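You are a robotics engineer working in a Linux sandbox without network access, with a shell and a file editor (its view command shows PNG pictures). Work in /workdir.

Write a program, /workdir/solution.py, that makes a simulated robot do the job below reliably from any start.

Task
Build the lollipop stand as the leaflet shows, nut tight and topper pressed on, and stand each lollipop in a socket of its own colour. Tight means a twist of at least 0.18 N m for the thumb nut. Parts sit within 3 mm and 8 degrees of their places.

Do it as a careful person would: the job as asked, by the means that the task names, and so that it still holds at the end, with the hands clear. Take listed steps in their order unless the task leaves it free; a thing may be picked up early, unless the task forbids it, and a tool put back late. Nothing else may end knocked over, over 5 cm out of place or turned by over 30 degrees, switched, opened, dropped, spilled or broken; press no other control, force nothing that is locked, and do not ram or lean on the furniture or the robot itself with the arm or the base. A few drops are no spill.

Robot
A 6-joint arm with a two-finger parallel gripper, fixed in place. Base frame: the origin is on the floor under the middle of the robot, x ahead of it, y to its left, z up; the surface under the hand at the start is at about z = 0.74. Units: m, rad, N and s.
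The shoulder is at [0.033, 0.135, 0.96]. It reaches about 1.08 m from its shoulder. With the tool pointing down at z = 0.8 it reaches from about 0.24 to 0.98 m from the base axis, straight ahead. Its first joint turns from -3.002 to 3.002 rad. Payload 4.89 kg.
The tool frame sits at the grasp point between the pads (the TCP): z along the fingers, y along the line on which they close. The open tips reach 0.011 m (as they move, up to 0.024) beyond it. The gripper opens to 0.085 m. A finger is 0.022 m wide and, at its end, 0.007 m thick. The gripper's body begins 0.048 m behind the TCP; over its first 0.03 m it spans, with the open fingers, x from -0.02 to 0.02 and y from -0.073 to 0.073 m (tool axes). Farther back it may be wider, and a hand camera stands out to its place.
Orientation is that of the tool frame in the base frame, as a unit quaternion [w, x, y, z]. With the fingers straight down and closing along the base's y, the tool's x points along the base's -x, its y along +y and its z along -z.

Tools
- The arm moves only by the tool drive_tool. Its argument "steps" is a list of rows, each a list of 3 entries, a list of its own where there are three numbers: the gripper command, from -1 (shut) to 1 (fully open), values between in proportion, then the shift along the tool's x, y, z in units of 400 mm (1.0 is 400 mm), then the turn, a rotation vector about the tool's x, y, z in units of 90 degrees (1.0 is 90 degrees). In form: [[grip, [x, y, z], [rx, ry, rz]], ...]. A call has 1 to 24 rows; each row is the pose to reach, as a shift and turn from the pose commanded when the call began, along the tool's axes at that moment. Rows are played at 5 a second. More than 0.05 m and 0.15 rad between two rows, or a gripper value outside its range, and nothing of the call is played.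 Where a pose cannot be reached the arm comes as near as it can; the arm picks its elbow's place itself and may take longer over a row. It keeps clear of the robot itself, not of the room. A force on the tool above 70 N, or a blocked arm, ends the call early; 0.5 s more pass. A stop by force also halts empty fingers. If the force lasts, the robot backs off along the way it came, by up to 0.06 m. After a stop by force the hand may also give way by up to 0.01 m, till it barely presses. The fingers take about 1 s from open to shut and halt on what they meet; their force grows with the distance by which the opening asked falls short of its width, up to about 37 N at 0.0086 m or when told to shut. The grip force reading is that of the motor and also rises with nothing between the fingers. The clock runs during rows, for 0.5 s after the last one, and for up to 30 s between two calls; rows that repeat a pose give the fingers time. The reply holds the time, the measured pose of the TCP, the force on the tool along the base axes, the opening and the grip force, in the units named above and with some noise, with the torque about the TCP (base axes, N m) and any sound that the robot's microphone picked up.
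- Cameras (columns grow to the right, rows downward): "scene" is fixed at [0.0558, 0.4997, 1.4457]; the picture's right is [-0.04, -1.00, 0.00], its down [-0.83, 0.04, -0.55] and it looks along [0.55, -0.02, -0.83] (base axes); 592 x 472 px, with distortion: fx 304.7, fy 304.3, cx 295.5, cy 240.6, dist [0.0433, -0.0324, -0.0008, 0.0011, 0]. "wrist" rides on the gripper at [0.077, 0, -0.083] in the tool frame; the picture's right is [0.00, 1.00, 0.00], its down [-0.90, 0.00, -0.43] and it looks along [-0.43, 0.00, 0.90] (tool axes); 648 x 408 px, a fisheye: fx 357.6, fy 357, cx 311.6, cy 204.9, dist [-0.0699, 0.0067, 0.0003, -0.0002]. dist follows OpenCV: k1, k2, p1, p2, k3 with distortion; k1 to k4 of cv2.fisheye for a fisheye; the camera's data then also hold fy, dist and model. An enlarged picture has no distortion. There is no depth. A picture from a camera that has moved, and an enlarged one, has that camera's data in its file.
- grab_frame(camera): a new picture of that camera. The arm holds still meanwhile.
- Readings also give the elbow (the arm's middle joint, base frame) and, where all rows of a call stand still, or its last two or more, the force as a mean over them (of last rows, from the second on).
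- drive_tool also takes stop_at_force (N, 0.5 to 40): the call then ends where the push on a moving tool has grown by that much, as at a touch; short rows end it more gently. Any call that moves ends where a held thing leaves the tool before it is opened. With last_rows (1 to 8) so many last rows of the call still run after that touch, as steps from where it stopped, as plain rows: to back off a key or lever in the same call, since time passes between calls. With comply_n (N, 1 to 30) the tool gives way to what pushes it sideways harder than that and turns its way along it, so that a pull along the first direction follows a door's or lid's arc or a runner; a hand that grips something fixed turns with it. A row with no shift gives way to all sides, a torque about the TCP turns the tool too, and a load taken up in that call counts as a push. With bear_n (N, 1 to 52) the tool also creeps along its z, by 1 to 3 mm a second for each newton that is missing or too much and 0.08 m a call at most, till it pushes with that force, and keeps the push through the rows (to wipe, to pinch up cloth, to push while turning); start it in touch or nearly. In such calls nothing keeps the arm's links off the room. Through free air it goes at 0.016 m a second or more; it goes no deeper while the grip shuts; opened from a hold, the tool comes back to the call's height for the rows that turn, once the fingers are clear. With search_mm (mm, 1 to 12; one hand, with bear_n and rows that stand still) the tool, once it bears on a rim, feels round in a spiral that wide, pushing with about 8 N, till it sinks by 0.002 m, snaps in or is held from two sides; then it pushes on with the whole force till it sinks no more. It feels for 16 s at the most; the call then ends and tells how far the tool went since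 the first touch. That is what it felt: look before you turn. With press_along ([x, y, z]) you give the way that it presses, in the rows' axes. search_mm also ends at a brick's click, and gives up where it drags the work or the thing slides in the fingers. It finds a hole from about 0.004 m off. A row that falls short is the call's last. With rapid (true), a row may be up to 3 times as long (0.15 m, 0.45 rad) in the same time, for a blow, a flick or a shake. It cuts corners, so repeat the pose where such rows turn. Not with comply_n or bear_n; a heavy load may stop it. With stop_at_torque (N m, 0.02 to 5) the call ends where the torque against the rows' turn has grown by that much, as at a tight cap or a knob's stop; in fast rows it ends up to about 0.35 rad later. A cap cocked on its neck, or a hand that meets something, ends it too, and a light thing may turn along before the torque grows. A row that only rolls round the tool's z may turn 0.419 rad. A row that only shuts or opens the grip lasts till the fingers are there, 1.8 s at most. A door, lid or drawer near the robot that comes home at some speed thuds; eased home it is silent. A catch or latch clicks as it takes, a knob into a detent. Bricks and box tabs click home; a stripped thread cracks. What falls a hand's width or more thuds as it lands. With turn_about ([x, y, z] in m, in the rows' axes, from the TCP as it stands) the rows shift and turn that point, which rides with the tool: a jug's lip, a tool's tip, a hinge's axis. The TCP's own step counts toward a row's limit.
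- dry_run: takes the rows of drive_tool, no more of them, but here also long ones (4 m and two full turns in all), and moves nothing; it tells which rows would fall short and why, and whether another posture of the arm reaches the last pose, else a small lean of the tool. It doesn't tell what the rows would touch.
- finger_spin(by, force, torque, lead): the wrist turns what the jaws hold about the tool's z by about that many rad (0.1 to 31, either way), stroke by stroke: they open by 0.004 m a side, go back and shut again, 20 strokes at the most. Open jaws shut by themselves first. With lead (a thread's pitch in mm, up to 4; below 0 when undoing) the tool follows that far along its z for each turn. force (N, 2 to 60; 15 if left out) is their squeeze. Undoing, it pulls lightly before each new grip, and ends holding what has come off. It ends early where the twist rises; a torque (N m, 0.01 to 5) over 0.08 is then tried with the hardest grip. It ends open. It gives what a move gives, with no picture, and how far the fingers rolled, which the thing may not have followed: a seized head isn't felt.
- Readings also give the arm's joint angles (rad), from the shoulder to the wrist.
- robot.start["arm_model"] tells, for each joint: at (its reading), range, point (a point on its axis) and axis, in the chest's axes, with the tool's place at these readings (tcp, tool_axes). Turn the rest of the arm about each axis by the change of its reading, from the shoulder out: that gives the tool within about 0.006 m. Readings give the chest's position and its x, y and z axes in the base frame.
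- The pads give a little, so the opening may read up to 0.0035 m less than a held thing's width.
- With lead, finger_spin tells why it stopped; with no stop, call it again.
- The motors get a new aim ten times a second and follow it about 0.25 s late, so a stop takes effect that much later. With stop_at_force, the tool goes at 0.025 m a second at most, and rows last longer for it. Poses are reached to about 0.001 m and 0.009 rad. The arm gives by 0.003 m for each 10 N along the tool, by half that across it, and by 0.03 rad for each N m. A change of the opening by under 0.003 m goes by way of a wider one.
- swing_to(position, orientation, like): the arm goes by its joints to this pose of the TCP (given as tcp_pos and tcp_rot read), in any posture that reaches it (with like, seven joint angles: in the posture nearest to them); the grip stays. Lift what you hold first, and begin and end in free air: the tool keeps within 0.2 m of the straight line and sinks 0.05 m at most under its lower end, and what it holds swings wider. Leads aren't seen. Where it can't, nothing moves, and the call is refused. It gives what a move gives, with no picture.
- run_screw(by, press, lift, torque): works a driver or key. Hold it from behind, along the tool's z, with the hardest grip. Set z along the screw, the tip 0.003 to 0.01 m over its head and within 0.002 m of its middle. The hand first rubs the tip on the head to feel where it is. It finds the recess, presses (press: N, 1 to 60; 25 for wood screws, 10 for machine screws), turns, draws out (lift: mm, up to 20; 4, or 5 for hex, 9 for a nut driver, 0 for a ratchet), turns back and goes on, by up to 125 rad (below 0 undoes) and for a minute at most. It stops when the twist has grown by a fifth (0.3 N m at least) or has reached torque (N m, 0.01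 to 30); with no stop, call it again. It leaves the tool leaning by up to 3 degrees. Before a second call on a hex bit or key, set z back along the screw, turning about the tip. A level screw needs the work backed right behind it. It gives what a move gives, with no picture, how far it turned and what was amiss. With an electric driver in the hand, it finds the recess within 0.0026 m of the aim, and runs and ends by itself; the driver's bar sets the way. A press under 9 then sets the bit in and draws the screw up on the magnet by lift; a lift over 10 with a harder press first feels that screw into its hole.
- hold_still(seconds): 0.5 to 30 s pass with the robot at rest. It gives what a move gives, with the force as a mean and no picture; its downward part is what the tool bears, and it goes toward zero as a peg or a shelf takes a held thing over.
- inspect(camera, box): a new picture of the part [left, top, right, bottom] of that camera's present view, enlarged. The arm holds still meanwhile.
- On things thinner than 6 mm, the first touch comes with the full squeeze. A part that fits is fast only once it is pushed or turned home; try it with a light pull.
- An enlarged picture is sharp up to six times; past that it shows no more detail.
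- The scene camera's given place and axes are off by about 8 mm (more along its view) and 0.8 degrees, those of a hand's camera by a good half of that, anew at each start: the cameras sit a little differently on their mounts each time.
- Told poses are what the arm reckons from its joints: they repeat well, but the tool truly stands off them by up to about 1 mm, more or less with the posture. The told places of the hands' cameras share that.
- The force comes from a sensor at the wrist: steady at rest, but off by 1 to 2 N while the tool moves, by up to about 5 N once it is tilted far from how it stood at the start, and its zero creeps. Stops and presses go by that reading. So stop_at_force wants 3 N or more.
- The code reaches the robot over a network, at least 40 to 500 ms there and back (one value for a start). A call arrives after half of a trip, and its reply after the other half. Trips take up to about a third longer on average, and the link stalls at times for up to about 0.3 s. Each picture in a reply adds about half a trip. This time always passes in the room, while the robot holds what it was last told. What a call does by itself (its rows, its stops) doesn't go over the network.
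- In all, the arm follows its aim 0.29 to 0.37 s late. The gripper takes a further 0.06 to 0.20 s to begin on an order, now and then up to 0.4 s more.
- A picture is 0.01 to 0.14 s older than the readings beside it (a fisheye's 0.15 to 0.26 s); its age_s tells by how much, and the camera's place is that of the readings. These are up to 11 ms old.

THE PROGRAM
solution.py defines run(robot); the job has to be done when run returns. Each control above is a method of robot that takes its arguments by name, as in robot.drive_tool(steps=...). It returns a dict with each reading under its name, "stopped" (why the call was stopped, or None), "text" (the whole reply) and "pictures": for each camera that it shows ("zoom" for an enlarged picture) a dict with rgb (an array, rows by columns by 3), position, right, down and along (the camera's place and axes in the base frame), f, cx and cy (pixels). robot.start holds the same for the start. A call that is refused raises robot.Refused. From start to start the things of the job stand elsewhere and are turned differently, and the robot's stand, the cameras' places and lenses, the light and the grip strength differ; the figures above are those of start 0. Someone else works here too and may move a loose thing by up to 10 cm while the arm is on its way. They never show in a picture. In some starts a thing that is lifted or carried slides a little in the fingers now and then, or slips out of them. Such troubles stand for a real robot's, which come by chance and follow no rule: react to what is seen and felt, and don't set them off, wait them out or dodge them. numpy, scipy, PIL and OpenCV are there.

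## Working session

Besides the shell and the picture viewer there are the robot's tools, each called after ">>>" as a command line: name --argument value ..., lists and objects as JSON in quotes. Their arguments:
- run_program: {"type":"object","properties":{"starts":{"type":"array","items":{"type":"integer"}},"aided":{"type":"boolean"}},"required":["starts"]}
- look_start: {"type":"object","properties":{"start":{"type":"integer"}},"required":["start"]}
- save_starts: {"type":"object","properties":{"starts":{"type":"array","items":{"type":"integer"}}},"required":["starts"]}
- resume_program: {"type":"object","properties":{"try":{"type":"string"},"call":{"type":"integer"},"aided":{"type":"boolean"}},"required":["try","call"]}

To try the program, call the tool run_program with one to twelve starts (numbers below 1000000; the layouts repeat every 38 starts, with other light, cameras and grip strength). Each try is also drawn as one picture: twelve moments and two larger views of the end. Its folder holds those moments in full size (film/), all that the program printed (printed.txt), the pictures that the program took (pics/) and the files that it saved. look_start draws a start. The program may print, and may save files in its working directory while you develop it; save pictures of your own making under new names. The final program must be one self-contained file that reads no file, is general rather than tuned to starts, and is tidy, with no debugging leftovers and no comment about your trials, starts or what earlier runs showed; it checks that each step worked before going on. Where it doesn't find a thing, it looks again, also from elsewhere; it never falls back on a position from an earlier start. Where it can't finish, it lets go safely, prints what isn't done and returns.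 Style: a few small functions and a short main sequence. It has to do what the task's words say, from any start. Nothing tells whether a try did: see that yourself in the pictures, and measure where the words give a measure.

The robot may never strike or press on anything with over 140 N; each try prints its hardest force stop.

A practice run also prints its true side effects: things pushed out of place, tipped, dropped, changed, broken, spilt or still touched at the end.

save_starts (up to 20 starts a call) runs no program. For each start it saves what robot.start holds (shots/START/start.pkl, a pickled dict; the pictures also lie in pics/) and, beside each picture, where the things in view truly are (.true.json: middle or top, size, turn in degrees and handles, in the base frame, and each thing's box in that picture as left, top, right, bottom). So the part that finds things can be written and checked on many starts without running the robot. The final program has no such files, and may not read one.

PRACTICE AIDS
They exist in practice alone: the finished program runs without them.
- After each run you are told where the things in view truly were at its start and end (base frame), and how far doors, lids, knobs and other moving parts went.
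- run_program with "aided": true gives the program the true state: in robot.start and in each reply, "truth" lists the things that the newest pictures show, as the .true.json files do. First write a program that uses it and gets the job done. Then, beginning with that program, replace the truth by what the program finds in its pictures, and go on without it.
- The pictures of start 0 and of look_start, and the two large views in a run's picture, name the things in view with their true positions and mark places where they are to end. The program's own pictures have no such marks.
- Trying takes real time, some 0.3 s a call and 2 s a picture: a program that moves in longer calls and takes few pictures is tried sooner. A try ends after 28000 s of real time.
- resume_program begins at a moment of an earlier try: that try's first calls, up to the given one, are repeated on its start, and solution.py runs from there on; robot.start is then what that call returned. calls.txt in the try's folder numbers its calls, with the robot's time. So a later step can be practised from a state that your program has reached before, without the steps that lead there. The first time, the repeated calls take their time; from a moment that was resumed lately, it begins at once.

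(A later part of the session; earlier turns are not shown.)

>>> run_program --starts '[28,34,36,37,27,29,35,2]'

```text
start 28: the program ran to its end; ended at 1146 s after 513 calls; force stops 0; side effects: none; picture: runs/033_start28/film.png
truly, at the start (base frame, m): stand foot middle [0.485, 0.42, 0.837], turned -150.0 degrees; large tier middle [0.483, 0.736, 0.755], turned 134.0 degrees; small tier middle [0.638, 0.618, 0.755], turned 37.0 degrees; short sleeve middle [0.286, 0.675, 0.751], turned 8.0 degrees; long sleeve middle [0.167, 0.8, 0.77], turned 52.0 degrees; collar middle [0.245, 0.565, 0.744], turned 13.0 degrees; lollipop middle [0.689, 0.348, 0.756], turned 8.0 degrees; lollipop middle [0.395, 0.604, 0.748], turned -174.0 degrees; lollipop middle [0.792, 0.228, 0.752], turned -132.0 degrees; lollipop middle [0.916, 0.297, 0.748], turned 133.0 degrees; lollipop middle [0.923, 0.196, 0.748], turned 154.0 degrees; lollipop middle [0.72, 0.082, 0.748], turned 132.0 degrees; lollipop middle [0.727, 0.518, 0.748], turned -127.0 degrees; lollipop middle [0.773, 0.402, 0.752], turned 146.0 degrees; lollipop middle [0.826, 0.323, 0.753], turned -6.0 degrees; lollipop middle [0.704, 0.443, 0.748], turned -126.0 degrees
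truly, at the end (base frame, m): stand foot middle [0.484, 0.42, 0.837], turned -150.0 degrees; large tier middle [0.485, 0.42, 0.795], turned -154.0 degrees; small tier middle [0.484, 0.42, 0.884], turned 25.0 degrees; long sleeve middle [0.484, 0.42, 0.84], turned -30.0 degrees; collar middle [0.484, 0.42, 0.903], turned -38.0 degrees; lollipop middle [0.552, 0.452, 0.832], turned -89.0 degrees; lollipop middle [0.491, 0.496, 0.832], turned 22.0 degrees; lollipop middle [0.423, 0.465, 0.832], turned -78.0 degrees; lollipop middle [0.418, 0.387, 0.832], turned 142.0 degrees; lollipop middle [0.479, 0.347, 0.832], turned -167.0 degrees; lollipop middle [0.547, 0.379, 0.832], turned -99.0 degrees; lollipop middle [0.501, 0.464, 0.921], turned -10.0 degrees; lollipop middle [0.523, 0.407, 0.921], turned -120.0 degrees; lollipop middle [0.467, 0.38, 0.921], turned 154.0 degrees; lollipop middle [0.444, 0.438, 0.921], turned 81.0 degrees; thumb nut middle [0.484, 0.42, 0.914], turned -62.0 degrees

start 34: the program ran to its end; ended at 1465 s after 712 calls; force stops 0; side effects: none; picture: runs/033_start34/film.png
truly, at the start (base frame, m): stand foot middle [0.453, 0.356, 0.837], turned 39.0 degrees; large tier middle [0.287, 0.487, 0.755], turned 128.0 degrees; small tier middle [0.468, 0.594, 0.755], turned 26.0 degrees; short sleeve middle [0.08, 0.574, 0.751], turned -31.0 degrees; long sleeve middle [0.402, 0.694, 0.77], turned 67.0 degrees; collar middle [0.17, 0.813, 0.744], turned -148.0 degrees; lollipop middle [0.588, 0.317, 0.748], turned -76.0 degrees; lollipop middle [0.695, 0.055, 0.753], turned 168.0 degrees; lollipop middle [0.753, 0.352, 0.748], turned -134.0 degrees; lollipop middle [0.819, 0.147, 0.752], turned 41.0 degrees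; lollipop middle [0.625, 0.522, 0.748], turned -86.0 degrees; lollipop middle [0.763, 0.298, 0.748], turned -122.0 degrees; lollipop middle [0.638, 0.383, 0.748], turned 51.0 degrees; lollipop middle [0.646, 0.446, 0.748], turned 74.0 degrees; lollipop middle [0.727, -0.044, 0.748], turned 79.0 degrees; lollipop middle [0.496, 0.129, 0.748], turned 121.0 degrees
truly, at the end (base frame, m): stand foot middle [0.454, 0.358, 0.837], turned 37.0 degrees; large tier middle [0.454, 0.358, 0.795], turned 33.0 degrees; small tier middle [0.453, 0.358, 0.884], turned 32.0 degrees; long sleeve middle [0.453, 0.357, 0.84], turned 100.0 degrees; collar middle [0.454, 0.358, 0.903], turned 150.0 degrees; lollipop middle [0.516, 0.398, 0.832], turned 28.0 degrees; lollipop middle [0.446, 0.434, 0.832], turned 28.0 degrees; lollipop middle [0.384, 0.39, 0.832], turned 79.0 degrees; lollipop middle [0.393, 0.317, 0.832], turned 98.0 degrees; lollipop middle [0.456, 0.284, 0.832], turned 159.0 degrees; lollipop middle [0.523, 0.325, 0.832], turned -162.0 degrees; lollipop middle [0.445, 0.317, 0.921], turned 137.0 degrees; lollipop middle [0.498, 0.35, 0.921], turned -172.0 degrees; lollipop middle [0.464, 0.4, 0.921], turned -3.0 degrees; lollipop middle [0.413, 0.368, 0.921], turned 66.0 degrees; thumb nut middle [0.454, 0.358, 0.914], turned -16.0 degrees

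start 36: the program ran to its end; ended at 1113 s after 520 calls; force stops 0; side effects: none; picture: runs/033_start36/film.png
truly, at the start (base frame, m): stand foot middle [0.538, 0.496, 0.837], turned -40.0 degrees; large tier middle [0.268, 0.493, 0.755], turned -36.0 degrees; small tier middle [0.512, 0.698, 0.755], turned 142.0 degrees; short sleeve middle [0.154, 0.772, 0.751], turned 36.0 degrees; long sleeve middle [0.581, 0.813, 0.77], turned 84.0 degrees; collar middle [0.403, 0.787, 0.744], turned 3.0 degrees; lollipop middle [0.643, 0.147, 0.748], turned -113.0 degrees; lollipop middle [0.473, 0.327, 0.748], turned 138.0 degrees; lollipop middle [0.838, 0.103, 0.748], turned 20.0 degrees; lollipop middle [0.739, 0.398, 0.756], turned -132.0 degrees; lollipop middle [0.496, 0.279, 0.748], turned 135.0 degrees; lollipop middle [0.706, 0.435, 0.748], turned 122.0 degrees; lollipop middle [0.856, 0.375, 0.748], turned -94.0 degrees; lollipop middle [0.803, 0.425, 0.748], turned -146.0 degrees; lollipop middle [0.684, 0.552, 0.748], turned 9.0 degrees; lollipop middle [0.82, 0.311, 0.752], turned 163.0 degrees
truly, at the end (base frame, m): stand foot middle [0.538, 0.496, 0.837], turned -41.0 degrees; large tier middle [0.538, 0.496, 0.795], turned -43.0 degrees; small tier middle [0.538, 0.496, 0.884], turned 134.0 degrees; collar middle [0.538, 0.496, 0.903], turned -39.0 degrees; lollipop middle [0.591, 0.444, 0.832], turned -149.0 degrees; lollipop middle [0.611, 0.514, 0.832], turned -67.0 degrees; lollipop middle [0.521, 0.425, 0.832], turned 151.0 degrees; lollipop middle [0.484, 0.548, 0.832], turned 61.0 degrees; lollipop middle [0.466, 0.477, 0.832], turned 101.0 degrees; lollipop middle [0.58, 0.494, 0.921], turned -161.0 degrees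; lollipop middle [0.539, 0.451, 0.921], turned -171.0 degrees; lollipop middle [0.496, 0.497, 0.921], turned 80.0 degrees; lollipop middle [0.538, 0.537, 0.921], turned 79.0 degrees; thumb nut middle [0.538, 0.496, 0.914], turned 96.0 degrees; ball topper middle [0.538, 0.496, 0.963], turned 142.0 degrees

start 37: the program ran to its end; ended at 1181 s after 547 calls; force stops 0; side effects: none; picture: runs/033_start37/film.png
truly, at the start (base frame, m): stand foot middle [0.613, 0.439, 0.837], turned 64.0 degrees; large tier middle [0.281, 0.406, 0.755], turned -60.0 degrees; small tier middle [0.609, 0.705, 0.755], turned -80.0 degrees; short sleeve middle [0.143, 0.644, 0.751], turned -3.0 degrees; long sleeve middle [0.454, 0.641, 0.77], turned 8.0 degrees; collar middle [0.125, 0.551, 0.744], turned -147.0 degrees; lollipop middle [0.79, 0.398, 0.748], turned -102.0 degrees; lollipop middle [0.574, 0.127, 0.748], turned 114.0 degrees; lollipop middle [0.48, 0.175, 0.748], turned 98.0 degrees; lollipop middle [0.747, 0.255, 0.756], turned -34.0 degrees; lollipop middle [0.434, 0.328, 0.748], turned 137.0 degrees; lollipop middle [0.819, 0.202, 0.756], turned 10.0 degrees; lollipop middle [0.553, 0.105, 0.748], turned -76.0 degrees; lollipop middle [0.911, 0.268, 0.748], turned -151.0 degrees; lollipop middle [0.566, 0.296, 0.748], turned 56.0 degrees; lollipop middle [0.7, 0.319, 0.756], turned 116.0 degrees
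truly, at the end (base frame, m): stand foot middle [0.612, 0.442, 0.837], turned 60.0 degrees; large tier middle [0.612, 0.442, 0.795], turned -123.0 degrees; small tier middle [0.612, 0.442, 0.884], turned -124.0 degrees; long sleeve middle [0.612, 0.443, 0.84], turned 65.0 degrees; collar middle [0.612, 0.442, 0.903], turned 146.0 degrees; lollipop middle [0.571, 0.378, 0.832], turned 161.0 degrees; lollipop middle [0.645, 0.372, 0.832], turned -137.0 degrees; lollipop middle [0.536, 0.446, 0.832], turned 102.0 degrees; lollipop middle [0.655, 0.506, 0.832], turned -8.0 degrees; lollipop middle [0.58, 0.51, 0.832], turned 43.0 degrees; lollipop middle [0.685, 0.439, 0.832], turned -58.0 degrees; lollipop middle [0.605, 0.484, 0.921], turned 2.0 degrees; lollipop middle [0.654, 0.447, 0.921], turned -80.0 degrees; lollipop middle [0.617, 0.4, 0.921], turned -179.0 degrees; lollipop middle [0.568, 0.437, 0.921], turned 110.0 degrees; thumb nut middle [0.612, 0.442, 0.914], turned 107.0 degrees

start 27: the program ran to its end; ended at 1284 s after 607 calls; force stops 0; side effects: none; picture: runs/033_start27/film.png
truly, at the start (base frame, m): stand foot middle [0.294, 0.361, 0.837], turned -144.0 degrees; large tier middle [0.083, 0.462, 0.755], turned -180.0 degrees; small tier middle [0.488, 0.715, 0.755], turned 73.0 degrees; short sleeve middle [0.301, 0.945, 0.751], turned 173.0 degrees; long sleeve middle [0.274, 0.637, 0.77], turned 18.0 degrees; collar middle [-0.047, 0.673, 0.744], turned 46.0 degrees; lollipop middle [0.415, 0.292, 0.748], turned 2.0 degrees; lollipop middle [0.515, 0.504, 0.748], turned -95.0 degrees; lollipop middle [0.775, 0.228, 0.748], turned -176.0 degrees; lollipop middle [0.609, 0.373, 0.752], turned 115.0 degrees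; lollipop middle [0.409, 0.584, 0.748], turned -20.0 degrees; lollipop middle [0.398, 0.433, 0.748], turned -121.0 degrees; lollipop middle [0.334, 0.151, 0.748], turned 108.0 degrees; lollipop middle [0.719, 0.153, 0.748], turned -59.0 degrees; lollipop middle [0.616, 0.254, 0.756], turned -95.0 degrees; lollipop middle [0.667, 0.442, 0.748], turned -102.0 degrees
truly, at the end (base frame, m): large tier middle [0.254, 0.432, 0.795], turned -149.0 degrees; small tier middle [0.254, 0.432, 0.884], turned 30.0 degrees; lollipop middle [0.187, 0.395, 0.832], turned 106.0 degrees; lollipop middle [0.252, 0.505, 0.832], turned 17.0 degrees; lollipop middle [0.322, 0.395, 0.832], turned -135.0 degrees; lollipop middle [0.319, 0.474, 0.832], turned -64.0 degrees; lollipop middle [0.256, 0.355, 0.832], turned -164.0 degrees; lollipop middle [0.188, 0.469, 0.832], turned 56.0 degrees; lollipop middle [0.268, 0.473, 0.921], turned -4.0 degrees; lollipop middle [0.214, 0.444, 0.921], turned 65.0 degrees; lollipop middle [0.241, 0.39, 0.921], turned 165.0 degrees; lollipop middle [0.294, 0.42, 0.921], turned -104.0 degrees; thumb nut middle [0.254, 0.432, 0.914], turned -52.0 degrees; ball topper middle [0.254, 0.432, 0.963], turned 135.0 degrees

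start 29: the program ran to its end; ended at 1478 s after 584 calls; force stops 0; side effects: none; picture: runs/033_start29/film.png
truly, at the start (base frame, m): stand foot middle [0.548, 0.5, 0.837], turned -72.0 degrees; large tier middle [0.371, 0.618, 0.755], turned -43.0 degrees; small tier middle [0.485, 0.825, 0.755], turned -116.0 degrees; short sleeve middle [0.182, 0.896, 0.751], turned 146.0 degrees; long sleeve middle [0.346, 0.785, 0.77], turned -75.0 degrees; collar middle [0.279, 0.891, 0.749], turned 62.0 degrees; lollipop middle [0.647, 0.176, 0.748], turned 20.0 degrees; lollipop middle [0.95, 0.353, 0.748], turned -40.0 degrees; lollipop middle [0.682, 0.568, 0.748], turned 103.0 degrees; lollipop middle [0.685, 0.223, 0.748], turned 47.0 degrees; lollipop middle [0.873, 0.343, 0.748], turned 135.0 degrees; lollipop middle [0.667, 0.326, 0.753], turned 81.0 degrees; lollipop middle [0.759, 0.499, 0.752], turned 94.0 degrees; lollipop middle [0.473, 0.394, 0.748], turned -24.0 degrees; lollipop middle [0.738, 0.726, 0.748], turned -80.0 degrees; lollipop middle [0.855, 0.435, 0.748], turned -153.0 degrees
truly, at the end (base frame, m): large tier middle [0.548, 0.5, 0.795], turned -77.0 degrees; small tier middle [0.547, 0.5, 0.884], turned -79.0 degrees; collar middle [0.547, 0.5, 0.903], turned -5.0 degrees; lollipop middle [0.567, 0.424, 0.832], turned -162.0 degrees; lollipop middle [0.474, 0.52, 0.832], turned 58.0 degrees; lollipop middle [0.494, 0.448, 0.832], turned 118.0 degrees; lollipop middle [0.534, 0.574, 0.832], turned -112.0 degrees; lollipop middle [0.619, 0.475, 0.832], turned -92.0 degrees; lollipop middle [0.602, 0.551, 0.832], turned -6.0 degrees; lollipop middle [0.584, 0.477, 0.921], turned -117.0 degrees; lollipop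 middle [0.521, 0.465, 0.921], turned 166.0 degrees; lollipop middle [0.513, 0.524, 0.921], turned 106.0 degrees; lollipop middle [0.574, 0.536, 0.921], turned -5.0 degrees; thumb nut middle [0.548, 0.5, 0.914], turned 28.0 degrees; ball topper middle [0.548, 0.5, 0.963], turned 171.0 degrees

start 35: the program ran to its end; ended at 1203 s after 491 calls; force stops 0; side effects: none; picture: runs/033_start35/film.png
truly, at the start (base frame, m): stand foot middle [0.445, 0.339, 0.837], turned 149.0 degrees; large tier middle [0.236, 0.485, 0.755], turned -91.0 degrees; small tier middle [0.723, 0.671, 0.755], turned 39.0 degrees; short sleeve middle [0.192, 0.738, 0.755], turned 98.0 degrees; long sleeve middle [0.378, 0.788, 0.753], turned 48.0 degrees; collar middle [0.511, 0.654, 0.744], turned -21.0 degrees; lollipop middle [0.918, 0.244, 0.748], turned -114.0 degrees; lollipop middle [0.653, 0.501, 0.748], turned 17.0 degrees; lollipop middle [0.681, 0.346, 0.756], turned -22.0 degrees; lollipop middle [0.817, 0.39, 0.748], turned 94.0 degrees; lollipop middle [0.616, 0.591, 0.748], turned -22.0 degrees; lollipop middle [0.878, 0.141, 0.748], turned -69.0 degrees; lollipop middle [0.801, 0.298, 0.756], turned -133.0 degrees; lollipop middle [0.623, 0.138, 0.748], turned 99.0 degrees; lollipop middle [0.448, 0.545, 0.748], turned -91.0 degrees; lollipop middle [0.729, 0.265, 0.756], turned 9.0 degrees
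truly, at the end (base frame, m): stand foot middle [0.445, 0.34, 0.837], turned 149.0 degrees; large tier middle [0.445, 0.34, 0.795], turned 146.0 degrees; small tier middle [0.445, 0.34, 0.884], turned -36.0 degrees; long sleeve middle [0.445, 0.34, 0.84], turned -31.0 degrees; collar middle [0.446, 0.34, 0.903], turned -66.0 degrees; lollipop middle [0.511, 0.297, 0.832], turned -111.0 degrees; lollipop middle [0.377, 0.307, 0.832], turned 91.0 degrees; lollipop middle [0.44, 0.266, 0.832], turned -160.0 degrees; lollipop middle [0.38, 0.381, 0.832], turned 70.0 degrees; lollipop middle [0.511, 0.373, 0.832], turned -30.0 degrees; lollipop middle [0.45, 0.418, 0.832], turned -20.0 degrees; lollipop middle [0.404, 0.334, 0.921], turned 78.0 degrees; lollipop middle [0.452, 0.296, 0.921], turned -162.0 degrees; lollipop middle [0.487, 0.344, 0.921], turned -85.0 degrees; lollipop middle [0.436, 0.383, 0.921], turned 29.0 degrees; thumb nut middle [0.445, 0.34, 0.914], turned -80.0 degrees

start 2: the program ran to its end; ended at 1049 s after 505 calls; force stops 0; side effects: none; picture: runs/033_start2/film.png
truly, at the start (base frame, m): stand foot middle [0.449, 0.306, 0.837], turned 63.0 degrees; large tier middle [0.249, 0.492, 0.755], turned -72.0 degrees; small tier middle [0.431, 0.654, 0.755], turned 158.0 degrees; short sleeve middle [0.078, 0.553, 0.751], turned 127.0 degrees; long sleeve middle [0.175, 0.756, 0.753], turned 45.0 degrees; collar middle [0.507, 0.574, 0.744], turned 155.0 degrees; lollipop middle [0.633, 0.078, 0.748], turned -72.0 degrees; lollipop middle [0.638, 0.341, 0.752], turned 121.0 degrees; lollipop middle [0.475, 0.146, 0.748], turned -34.0 degrees; lollipop middle [0.595, 0.237, 0.756], turned -56.0 degrees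; lollipop middle [0.603, 0.626, 0.748], turned 12.0 degrees; lollipop middle [0.723, 0.203, 0.756], turned -51.0 degrees; lollipop middle [0.739, 0.287, 0.752], turned 134.0 degrees; lollipop middle [0.571, 0.416, 0.748], turned 40.0 degrees; lollipop middle [0.514, 0.488, 0.748], turned 167.0 degrees; lollipop middle [0.823, 0.124, 0.748], turned -162.0 degrees
truly, at the end (base frame, m): stand foot middle [0.448, 0.306, 0.837], turned 63.0 degrees; large tier middle [0.449, 0.306, 0.795], turned -121.0 degrees; small tier middle [0.448, 0.306, 0.884], turned 57.0 degrees; long sleeve middle [0.448, 0.305, 0.84], turned -37.0 degrees; collar middle [0.448, 0.306, 0.903], turned 119.0 degrees; lollipop middle [0.487, 0.374, 0.832], turned -5.0 degrees; lollipop middle [0.484, 0.242, 0.832], turned 153.0 degrees; lollipop middle [0.374, 0.31, 0.832], turned 95.0 degrees; lollipop middle [0.407, 0.239, 0.832], turned 174.0 degrees; lollipop middle [0.415, 0.373, 0.832], turned 25.0 degrees; lollipop middle [0.524, 0.304, 0.832], turned -115.0 degrees; lollipop middle [0.459, 0.262, 0.921], turned 164.0 degrees; lollipop middle [0.407, 0.297, 0.921], turned 103.0 degrees; lollipop middle [0.441, 0.347, 0.921], turned 3.0 degrees; lollipop middle [0.491, 0.314, 0.921], turned -77.0 degrees; thumb nut middle [0.448, 0.306, 0.914], turned -31.0 degrees
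```

```bash
cd /workdir; ls dev dev/src runs | head -150; wc -l dev/src/*.py
```

```text
dev:
build.sh
colors.py
dbg.py
devlib.py
edit.py
lg.sh
ortho_scene.py
p2.py
probe_head.py
probe_kin.py
probe_lib.py
sheet.py
src
sum.sh
t_cal.py
t_cal2.py
t_cal3.py
t_chain.py
t_cmd.py
t_conf.py
t_conv.py
t_det.py
t_dims.py
t_dims2.py
t_end.py
t_env.py
t_far.py
t_far2.py
t_far3.py
t_foot.py
t_foot2.py
t_foot3.py
t_goal.py
t_hand.py
t_hold.py
t_mem.py
t_mix.py
t_nogrip.py
t_plan.py
t_post.py
t_post2.py
t_post3.py
t_post4.py
t_rackmc.py
t_raw.py
t_reach.py
t_s2.py
t_shows.py
t_shows2.py
t_shows3.py
t_sight.py
t_sock.py
t_sock2.py
t_sock3.py
t_sock4.py
t_surv.py
t_tip2.py
t_tipall.py
t_tips.py
t_top.py
t_trap.py
t_why.py
t_x.py
t_zoom.py
x_debug.py
x_probe.py
x_survey.py

dev/src:
00_head.py
10_models.py
20_vision.py
30_detect.py
40_plan.py
50_arm.py
55_scene.py
60_job.py

runs:
003_start0
004_start0
005_start30
005_start35
005_start4
005_start5
006_start0
006_start1
006_start15
006_start19
006_start2
006_start27
006_start29
006_start3
006_start31
006_start33
006_start35
006_start9
007_start0
008_start0
009_start0
010_start0
011_start0
011_start20
011_start5
012_start0
013_start0
013_start1
014_start0
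014_start1
014_start2
014_start5
015_start0
015_start1
015_start2
015_start35
015_start5
016_start2
017_start2
018_start2
019_start1
020_start1
021_start1
022_start1
023_start1
023_start2
023_start29
023_start35
023_start6
024_start1
025_start10
025_start29
025_start35
025_start7
025_start8
026_start10
026_start11
026_start12
026_start13
026_start14
026_start16
026_start17
026_start18
026_start21
026_start8
027_start10
027_start12
027_start16
027_start18
027_start3
  126 dev/src/00_head.py
  213 dev/src/10_models.py
  196 dev/src/20_vision.py
  249 dev/src/30_detect.py
  240 dev/src/40_plan.py
  115 dev/src/50_arm.py
  237 dev/src/55_scene.py
  463 dev/src/60_job.py
 1839 total
```

```bash
cd /workdir/dev; cat sum.sh; ./sum.sh 033 | head -150
```

```text
#!/bin/bash
for d in /workdir/runs/$1_*; do echo "== $(basename $d) $(grep END $d/log.txt | cut -c1-70)"; grep -E '!!|\?\?|Error' $d/log.txt | sed -e 's/ lollipop/-l/g' -e 's/  */ /g' -e 's/\[ /[/g' -e 's/\.[0-9]\] /] /' -e 's/ raised.*\]//' -e 's/TROUBLE the //' | cut -c1-100 | head -${2:-14}; grep -E 'twist (True|False)' $d/log.txt | sed -e 's/.*twist/ twist/' -e 's/0\.//g' -e 's/,//g' | awk '{printf " %s %s n=%d ...", $1,$2,NF-2; for(i=NF-9;i<=NF;i++) printf " %s",$i; print ""}'; done
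== 033_start2 [ 505 1049.1] END real 1875s cpu 88s pictures 122 MB 325
[419 897] ?? HOLD CHANGED orange-l [3.5 -0.1 -2.9] #94
[422 904] ?? HOLD CHANGED orange-l [-3.6 1.1 2.6] #95
 twist True n=98 ... 26 28 29 31 31 33 33 35 0 -01]
== 033_start27 [ 607 1284.2] END real 2101s cpu 114s pictures 145 MB 361
[43 99] ?? MOVE FOOT by [-40. 69.3 0. ]
[65 150] ?? foot off site by [-0. 0.5 -0.1]
[119 261] !! collar is not seen in the hand
[308 704] !! topper is not where it was
[571 1219] ?? HOLD CHANGED purple-l [12.6 -11.6 1.5] #133
 twist True n=124 ... 11 05 21 32 37 42 38 48 01 0]
== 033_start28 [ 513 1145.9] END real 1898s cpu 98s pictures 125 MB 325
[442 1010] ?? HOLD CHANGED purple-l [0.8 -0.2 -4.5] #104
[478 1083] ?? HOLD CHANGED orange-l [0.7 1. 5.4] #114
 twist True n=89 ... 26 24 22 23 22 22 26 46 -02 -01]
== 033_start29 [ 584 1477.5] END real 2421s cpu 110s pictures 139 MB 325
[292 774] ?? HOLD CHANGED red-l [-1. 7.2 -0.8] #52
[311 822] ?? HOLD CHANGED red-l [-0.9 -9. -0.8] #58
[407 1053] !! green-l slipped out of the fingers
[457 1171] ?? HOLD CHANGED orange-l [9.8 1. -13.4] #101
[457 1171] !! orange-l does not go into its place
 twist True n=120 ... 23 38 26 26 28 37 42 49 0 0]
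== 033_start34 [ 712 1465.1] END real 2499s cpu 146s pictures 172 MB 324
[115 239] ?? MISSED foot short 19.7 thumb nut
[299 638] ?? HOLD CHANGED red-l [2.7 0.3 -3.8] #49
[302 644] ?? HOLD CHANGED red-l [10.7 6.9 -20. ] #50
[302 644] !! red-l does not go into its place
[347 746] !! green-l slipped out of the fingers
[385 817] ?? HOLD CHANGED green-l [-0.2 9.1 -1.2] #74
[467 983] !! red-l slipped out of the fingers
[536 1113] ?? HOLD CHANGED yellow-l [-1.6 8.1 -0.7] #118
[567 1172] ?? HOLD CHANGED orange-l [11.1 6.9 -20.9] #128
[567 1172] !! orange-l does not go into its place
[612 1267] ?? HOLD CHANGED purple-l [-1.2 9.2 -0.4] #141
[627 1298] !! orange-l slipped out of the fingers
[665 1371] ?? HOLD CHANGED orange-l [11. 7.7 -20. ] #157
[665 1371] !! orange-l does not go into its place
 twist True n=137 ... 35 33 32 31 29 27 39 46 0 -02]
== 033_start35 [ 491 1202.2] END real 1961s cpu 102s pictures 124 MB 324
[246 659] ?? HOLD CHANGED yellow-l [-1.3 -7.2 -0.6] #50
[442 1091] ?? HOLD CHANGED orange-l [-14.3 -0.7 -45.2] #109
[442 1091] !! orange-l does not go into its place
 twist True n=83 ... 21 24 27 27 27 25 28 46 -03 -04]
== 033_start36 [ 520 1112.6] END real 1939s cpu 108s pictures 127 MB 325
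[446 973] ?? RESEEN orange-l [18.4 -0.8 0.7] tilt 83
[448 978] !! TROUBLE something is in the way of the fingers at the orange-l
 twist True n=101 ... 24 27 29 3 3 34 31 47 -01 -01]
== 033_start37 [ 547 1180.5] END real 2198s cpu 104s pictures 131 MB 325
[364 827] ?? HOLD CHANGED green-l [8.9 6.6 -1.8] #76
[366 830] ?? HOLD CHANGED green-l [-1.5 -0.3 3.9] #77
[399 897] ?? HOLD CHANGED red-l [6. -1.8 1.2] #86
[449 990] ?? HOLD CHANGED purple-l [-2.6 -5.4 0.4] #100
 twist True n=113 ... 34 44 4 42 48 42 43 38 01 01]
```

```bash
cd /workdir/dev; cat t_end.py; python3 t_end.py 033; grep -c snap ../runs/033_*/log.txt; grep -i -E 'snap|press_topper' ../runs/033_*/log.txt | cut -c1-220; cat ../runs/033_*/printed.txt | head -30
```

```text
from dbg import *
ims=[]
for d in sorted(glob.glob(f'/workdir/runs/{sys.argv[1]}_*')):
    run=os.path.basename(d); fs=sorted(glob.glob(d+'/pics/*zoom*.png')+glob.glob(d+'/pics/*wrist*.png'))
    for f in (fs[-4],fs[-2]):
        im=cv2.imread(f); im=np.clip(im*(110/np.median(im)),0,255).astype('u1')
        cv2.putText(im,run.split('start')[1],(130,120),0,1.2,(0,0,255),3)
        ims.append(im[80:440,130:490] if f is fs[-4] else im[270:550,170:450])
sheet([cv2.resize(i,(300,300)) for i in ims],'/workdir/tmp/a.png',4,300)
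../runs/033_start2/log.txt:1
../runs/033_start27/log.txt:1
../runs/033_start28/log.txt:1
../runs/033_start29/log.txt:1
../runs/033_start34/log.txt:1
../runs/033_start35/log.txt:1
../runs/033_start36/log.txt:1
../runs/033_start37/log.txt:1
../runs/033_start2/log.txt:[ 246  571.0]     drive_tool   ['heard: snap'] F [-1.5, -2.2, 2.4] z 0.9877 w 0.0476 
../runs/033_start27/log.txt:[ 349  784.8]     drive_tool   ['heard: snap'] F [0.5, 1.6, 0.5] z 0.9863 w 0.0473 
../runs/033_start28/log.txt:[ 235  583.9]     drive_tool   ['heard: snap'] F [-1.7, 0.9, 5.3] z 0.9886 w 0.0472 
../runs/033_start29/log.txt:[ 282  749.9]     drive_tool   ['heard: snap'] F [-0.6, 0.3, 3.9] z 0.9878 w 0.0477 
../runs/033_start34/log.txt:[ 289  615.0]     drive_tool   ['heard: snap'] F [-0.5, 2.0, 4.4] z 0.9871 w 0.0471 
../runs/033_start35/log.txt:[ 233  628.9]     drive_tool   ['heard: snap'] F [-1.0, 1.6, 4.9] z 0.9886 w 0.0473 
../runs/033_start36/log.txt:[ 247  579.5]     drive_tool   ['heard: snap'] F [-0.8, -0.5, 5.9] z 0.989 w 0.0472 
../runs/033_start37/log.txt:[ 260  624.0]     drive_tool   ['heard: snap'] F [1.3, 1.2, 1.1] z 0.9879 w 0.0476 
```

```bash
cd /workdir/dev; cat src/00_head.py src/10_models.py
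```

```text
"""Build the lollipop stand as the leaflet shows and stand the lollipops in their sockets.

Parts are found with the wrist camera: colours give a first guess and a model of each part is
then fitted to the edges in the pictures. Poses are 4 x 4 matrices in the base frame; a part's
own z runs along its axis, from the end that goes down in the finished stand.
"""
from collections import namedtuple
from contextlib import suppress
from copy import copy
from dataclasses import dataclass, replace
from functools import lru_cache, reduce
from itertools import product

import cv2
import numpy as np
from numpy.linalg import inv
from scipy.ndimage import maximum_filter1d
from scipy.optimize import least_squares
from scipy.spatial.transform import Rotation

cv2.setNumThreads(1)


class Trouble(Exception):
    """A step did not work."""
    tries = 1  # how many tries it uses up


class DeadEnd(Trouble):
    """A step did not work, and trying again is not likely to help."""
    tries = 4


class NotThere(Trouble):
    """A close look did not show a part where it was thought to be."""


# ---------------------------------------------------------------- geometry

UP = np.array([0.0, 0.0, 1.0])
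TABLE = 0.74


def unit(v):
    v = np.asarray(v, float)
    return v / np.maximum(np.linalg.norm(v, axis=-1, keepdims=True), 1e-12)


def heading(angle):
    angle = np.asarray(angle, float)
    return np.stack([np.cos(angle), np.sin(angle), 0 * angle], -1)


def bearing(v):
    return np.arctan2(v[..., 1], v[..., 0])


def angle_between(a, b):
    return np.arccos(np.clip((unit(a) * unit(b)).sum(-1), -1, 1))


def turn(rotvec):
    return Rotation.from_rotvec(rotvec).as_matrix()


def rotvec_of(matrix):
    return Rotation.from_matrix(matrix).as_rotvec()


def swing(a, b):
    """The least rotation that takes direction a to direction b."""
    return turn(unit(np.cross(a, b)) * angle_between(a, b)[..., None])


def frame(place, axes=np.eye(3)):
    place, axes = np.asarray(place, float), np.asarray(axes, float)
    pose = np.zeros(np.broadcast_shapes(place.shape[:-1], axes.shape[:-2]) + (4, 4))
    pose[..., :3, :3], pose[..., :3, 3], pose[..., 3, 3] = axes, place, 1
    return pose


def place_of(pose):
    return pose[..., :3, 3]


def axis_of(pose):
    return pose[..., :3, 2]


def shifted(pose, by):
    return frame(place_of(pose) + by, pose[..., :3, :3])


def apply(pose, points):
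    return np.asarray(points) @ np.swapaxes(pose[..., :3, :3], -1, -2) + pose[..., None, :3, 3]


def along(pose, height):
    """The point at this height on a pose's own z axis."""
    return place_of(pose) + height * axis_of(pose)


def spun(pose, angles):
    """The pose turned about its own axis by each of these angles."""
    return pose @ frame(np.zeros(3), turn(np.multiply.outer(angles, UP)))


def tilt_of(pose):
    return angle_between(axis_of(pose), UP)


def twist(six):
    return frame(six[:3], turn(six[3:]))


def close_to(a, b, distance=0.02):
    """Whether poses are within this distance and 0.3 rad of each other."""
    alike = (a[..., :3, :3] * b[..., :3, :3]).sum((-1, -2)) > 1 + 2 * np.cos(0.3)
    return alike & (np.linalg.norm(place_of(a) - place_of(b), axis=-1) < distance)


def apart(a, b):
    """The level distance between points."""
    return np.linalg.norm((np.asarray(a) - b)[..., :2], axis=-1)



# ---------------------------------------------------------------- the parts

Piece = namedtuple("Piece", "colour points")  # convex; one without a colour only hides and obstructs


def lathe(colour, *rings, at=(0, 0), sides=40):
    """A round piece from pairs of radius and height. Pieces are given in mm."""
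    circle = heading(np.arange(sides) * 2 * np.pi / sides)
    return Piece(colour, np.concatenate([r * circle + [at[0], at[1], h] for r, h in rings]) / 1000)


def ball(colour, radius, height):
    return lathe(colour, *[(radius * np.sin(a), height - radius * np.cos(a)) for a in np.linspace(0.1, 3.04, 17)])


def block(colour, xs, ys, zs):
    return Piece(colour, np.array(list(product(xs, ys, zs))) / 1000)


@dataclass(eq=False)
class Kind:
    name: str
    shape: list
    colour: str = None  # it is first spotted as a round patch of this colour ...
    radius: float = 0  # ... and this radius, ...
    middle: float = 0  # ... at this height on its axis
    width: float = 0  # between the pads, ...
    grip: float = 0  # ... at this height on its axis
    rests: list = ()  # the tilt of its axis and the height of its middle, for each way in which it may lie
    keyed: bool = False  # its turn about its axis matters, up to half a turn
    sockets: tuple = ()  # colour and mouth of each
    count: int = 1

    @property
    def length(self):
        return max(piece.points[:, 2].max() for piece in self.shape)

    @property
    def is_lollipop(self):
        return self.colour in LOLLIPOPS

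    @property
    def has_ball(self):
        return self.is_lollipop or self is TOPPER

    @property
    def reversible(self):
        return self in (SHORT_SLEEVE, LONG_SLEEVE, COLLAR)


@dataclass(eq=False)
class Thing:
    kind: Kind
    pose: np.ndarray
    score: float = 1.0

    @property
    def middle(self):
        return along(self.pose, self.kind.middle)

    @property
    def in_socket(self):
        return self.kind.is_lollipop and tilt_of(self.pose) < 0.4

    @property
    def reversed(self):
        return Thing(self.kind, self.pose @ frame(self.kind.length * UP, turn([np.pi, 0, 0])))

    @property
    def pieces(self):
        return [Piece(piece.colour, apply(self.pose, piece.points)) for piece in self.kind.shape]


def solids_of(things):
    return [piece.points for thing in things for piece in thing.pieces]


def tier(name, radius, ring, first, colours):
    spots = ring * heading(np.radians(first) + np.arange(2 * len(colours)) * np.pi / len(colours))
    shape = [lathe("white", (radius, 0), (radius, 5), sides=96), lathe(None, (16, 5), (16, 30)),
             block("hole", (-7.5, 7.5), (-4.5, 4.5), (30,))]
    shape += [lathe(colour, (7.2, 5), (7.2, 25), at=spot) for colour, spot in zip(2 * colours, spots)]
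    return Kind(name, shape, "white", radius / 1000, 0.005, 0.032, 0.021, [(0, 0.005)], keyed=True,
                sockets=tuple(zip(2 * colours, spots / 1000 + 0.025 * UP)))


def sleeve(name, length, grip):
    shape = [lathe("pink", (13.5, 0), (13.5, length)), lathe("hole", (8.5, length))]
    return Kind(name, shape, "pink", 0.0135, length / 2000, 0.027, grip,
                [(0, length / 2000), (np.pi / 2, 0.0135)])


def lollipop(colour):
    shape = [ball(colour, 12.85, 81), lathe(colour, (13.2, 78.7), (13.2, 83.3)), lathe(colour, (4.7, 58), (2.6, 64)),
             lathe(colour, (2.6, 64), (2.6, 69)), lathe("grey", (1.3, 0), (2, 0.7), (2, 58))]
    return Kind(colour + " lollipop", shape, colour, 0.013, 0.081, 0.027, 0.081, [(1.434, 0.0132)], count=2)


def rack():
    spots = 62 * np.array([(x, y, 0) for y in (-1, 0, 1) for x in (-1.5, -0.5, 0.5, 1.5) if y < 1 or abs(x) < 1])
    shape = [block("wood", (-109, 109), (-79.5, 79.5), (0, 8)), block(None, (-14, 14), (-104, 104), (0, 6))]
    shape += [lathe("white", (6.3, 8), (6.3, 29.5), at=spot) for spot in spots]
    return Kind("rack", shape, sockets=tuple(("white", spot / 1000 + 0.0295 * UP) for spot in spots))


DISC = lathe("pink", (70, 2), (70, 8.5), (69.55, 9.55), (68.5, 10), sides=96)
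POST_END = [block("metal", (-7, 7), (-4, 4), (158.5,)), lathe("metal", (3, 160), (3, 193), (2, 194))]
FOOT = Kind("foot", [DISC, block(None, (-7, 7), (-4, 4), (10, 160)), POST_END[1]], "pink", 0.07, 0.01, keyed=True)
SHORT_SLEEVE = sleeve("short sleeve", 22, 0.013)
LONG_SLEEVE = sleeve("long sleeve", 60, 0.036)
LARGE_TIER = tier("large tier", 88, 76, 0, ["red", "yellow", "green"])
SMALL_TIER = tier("small tier", 55, 44, 45, ["purple", "orange"])
COLLAR = Kind("collar", [lathe("metal", (14, 8)), lathe(None, (13, 0), (13, 6)), lathe("hole", (3.5, 8))],
              "grey", 0.014, 0.004, 0.028, 0.006, [(0, 0.004), (np.pi / 2, 0.014)])
NUT = Kind("thumb nut", [lathe("dark", (14.75, 4.5), (14.75, 14)), lathe(None, (7, 0), (7, 4.5)),
                         lathe("hole", (3.27, 14)), lathe("hole", (3.27, 0))],
           "black", 0.015, 0.009, 0.0295, 0.009, [(0, 0.009), (np.pi / 2, 0.015), (np.pi, 0.005)])
TOPPER = Kind("topper", [ball("pink", 23.85, 52), lathe("white", (25.1, 48), (25.1, 56)),
                         lathe("pink", (8, 0), (8, 30)), lathe("hole", (3.2, 0))],
              "pink", 0.024, 0.052, 0.048, 0.052, [(0, 0.052), (1.24, 0.024), (np.pi, 0.0195)])
LOLLIPOPS = {colour: lollipop(colour) for colour in ("green", "yellow", "red", "orange", "purple")}
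STICK_GRIPS = ((0.004, 0.044), (0.004, 0.025), (0.0066, 0.054))  # width and height; the last is at the wrapper's neck
BY_THE_STICK = {kind: [replace(kind, width=width, grip=grip) for width, grip in STICK_GRIPS]
                for kind in LOLLIPOPS.values()}
RACK = rack()
TRAY = Kind("tray", [block("wood", (-137, 137), (-25.5, 25.5), (0, 8)), block(None, (-160, 160), (-14, 14), (0, 6))]
            + [lathe(None, (7.5, 8), (7.5, 15), at=(x, 0)) for x in range(-110, 111, 55)])
LEAFLET = Kind("leaflet", [Piece("white", np.array([
    (x, 0.097 + side * 0.097 * (1 - rise), 0.266 * rise) for x in (-0.218, 0.218) for side in (-1, 1)
    for rise in (step / 6, (step + 1) / 6)])) for step in range(6)])
WALL = Kind("wall", [block(None, (-2000, 2000), (190, 2000), (0, 1500))])

# The leaflet's order, with the height above the table at which each part comes to rest on the post.
STACK = {SHORT_SLEEVE: 0.018, LARGE_TIER: 0.04, LONG_SLEEVE: 0.07, SMALL_TIER: 0.13, COLLAR: 0.16, NUT: 0.174,
         TOPPER: 0.185}
LOOSE = list(STACK) + list(LOLLIPOPS.values())
POST_TOP, STUD_TOP, NUT_TIGHT, SOCKET_DEPTH = 0.16, 0.194, 0.1675, 0.02


# ---------------------------------------------------------------- the arm and the hand

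SHOULDER = np.array([0.06, 0.0, 0.96])
UPPER_ARM, FOREARM, WRIST_SIDE, WRIST_LINK, HAND = 0.425, 0.392, 0.134, 0.100, 0.2418
FULL_GAP, PAD_HALF = 0.085, 0.011
EYE = np.array([0.077, 0, -0.083])  # the camera in the tool's frame

Posture = namedtuple("Posture", "reach room roll links")


def wrist_axes(place, z):
    """The wrist's centre from the shoulder, the arm's outward direction, and that of the last link."""
    wrist = place - HAND * z - SHOULDER
    pan = bearing(wrist) - np.arcsin(WRIST_SIDE / np.maximum(apart(wrist, 0), WRIST_SIDE))
    return wrist, heading(pan), unit(np.cross(z, heading(pan + np.pi / 2)))


def posture(tool):
    """For a tool pose: how far the arm stretches, how much nearer the tool could come before the elbow
    folds up or meets the robot's body, the last joint's angle, and points along the links."""
    wrist, out, link = wrist_axes(place_of(tool), axis_of(tool))
    bend, side = wrist - WRIST_LINK * link, np.cross(UP, out)
    end = bend - WRIST_SIDE * side
    reach = np.linalg.norm(end, axis=-1, keepdims=True)
    share = np.clip((reach ** 2 + UPPER_ARM ** 2 - FOREARM ** 2) / (2 * reach * UPPER_ARM), -1, 1)
    elbow = UPPER_ARM * (share * unit(end) + np.sqrt(1 - share ** 2) * np.cross(unit(end), side))
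    forearm = np.linspace(end, elbow, 14) + 0.007 * side
    links = [wrist + 0.05 * axis_of(tool), wrist, *np.linspace(bend, end, 5), *forearm, elbow + WRIST_SIDE * side]
    roll = np.arctan2((tool[..., :3, 1] * link).sum(-1), -(tool[..., :3, 0] * link).sum(-1))
    lean = np.arctan2((elbow * out).sum(-1), elbow[..., 2])
    least_lean = np.interp(bearing(out), [0.2, 0.55, 1.2, 2], [-0.7, -0.25, -0.23, 0])
    room = np.min([UPPER_ARM * (lean - least_lean), reach[..., 0] - 0.17, (end * out).sum(-1) - 0.06], 0)
    return Posture(reach[..., 0], room, roll, np.stack(links, -2) + SHOULDER)


def tool_pose(place, z, roll):
    """The tool pose with this direction of the fingers and this angle of the last joint."""
    link = wrist_axes(place, z)[2]
    x = -np.cos(roll)[..., None] * link - np.sin(roll)[..., None] * np.cross(z, link)
    return frame(place, np.stack([x, np.cross(z, x), np.broadcast_to(z, x.shape)], -1))


def tip_reach(gap):
    """How far the fingertips stand out beyond the TCP."""
    return np.sqrt(0.0574 ** 2 - (gap / 2 - 0.0057) ** 2) - 0.033


def loft(*ends):
    """The corners of a solid between two rectangles, each as (x from, x to, y from, y to, z) in mm."""
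    return np.array([[[(x, y, end[4]) for y in end[2:4]] for x in end[:2]] for end in ends]) / 1000


def finger_solids(gap):
    y, z = 500 * gap, 1000 * tip_reach(gap)
    cuts = [(-11, 11, y, y + 7.5, z), (-11, 11, y, y + 13, z - 9), (-11, 11, y, y + 14, z - 30),
            (-11, 11, y, y + 20, z - 38)]
    finger = [loft(a, b) for a, b in zip(cuts, cuts[1:])]
    finger.append(loft((-19.5, 19.5, y + 1, y + 30, z - 39), (-19.5, 19.5, 6, 74, -70)))
    return finger + [solid * [1, -1, 1] for solid in finger]


BODY_SOLIDS = [loft((-20, 20, -70, 70, -62), (-20, 20, -70, 70, -95)),
               loft((-32, 32, -38, 38, -68), (-42, 42, -42, 42, -150)),
               loft((-57, -35, -24, 24, -88), (-57, -35, -24, 24, -135))]
CAMERA_SOLIDS = [loft((63, 103, -17, 17, -76), (63, 103, -17, 17, -118)),
                 loft((35, 70, -9, 9, -88), (35, 70, -9, 9, -112))]


def hand_solids(tool, gap):
    """What the hand may hide from its camera."""
    return [apply(tool, solid.reshape(-1, 3)) for solid in finger_solids(gap) + BODY_SOLIDS]
```

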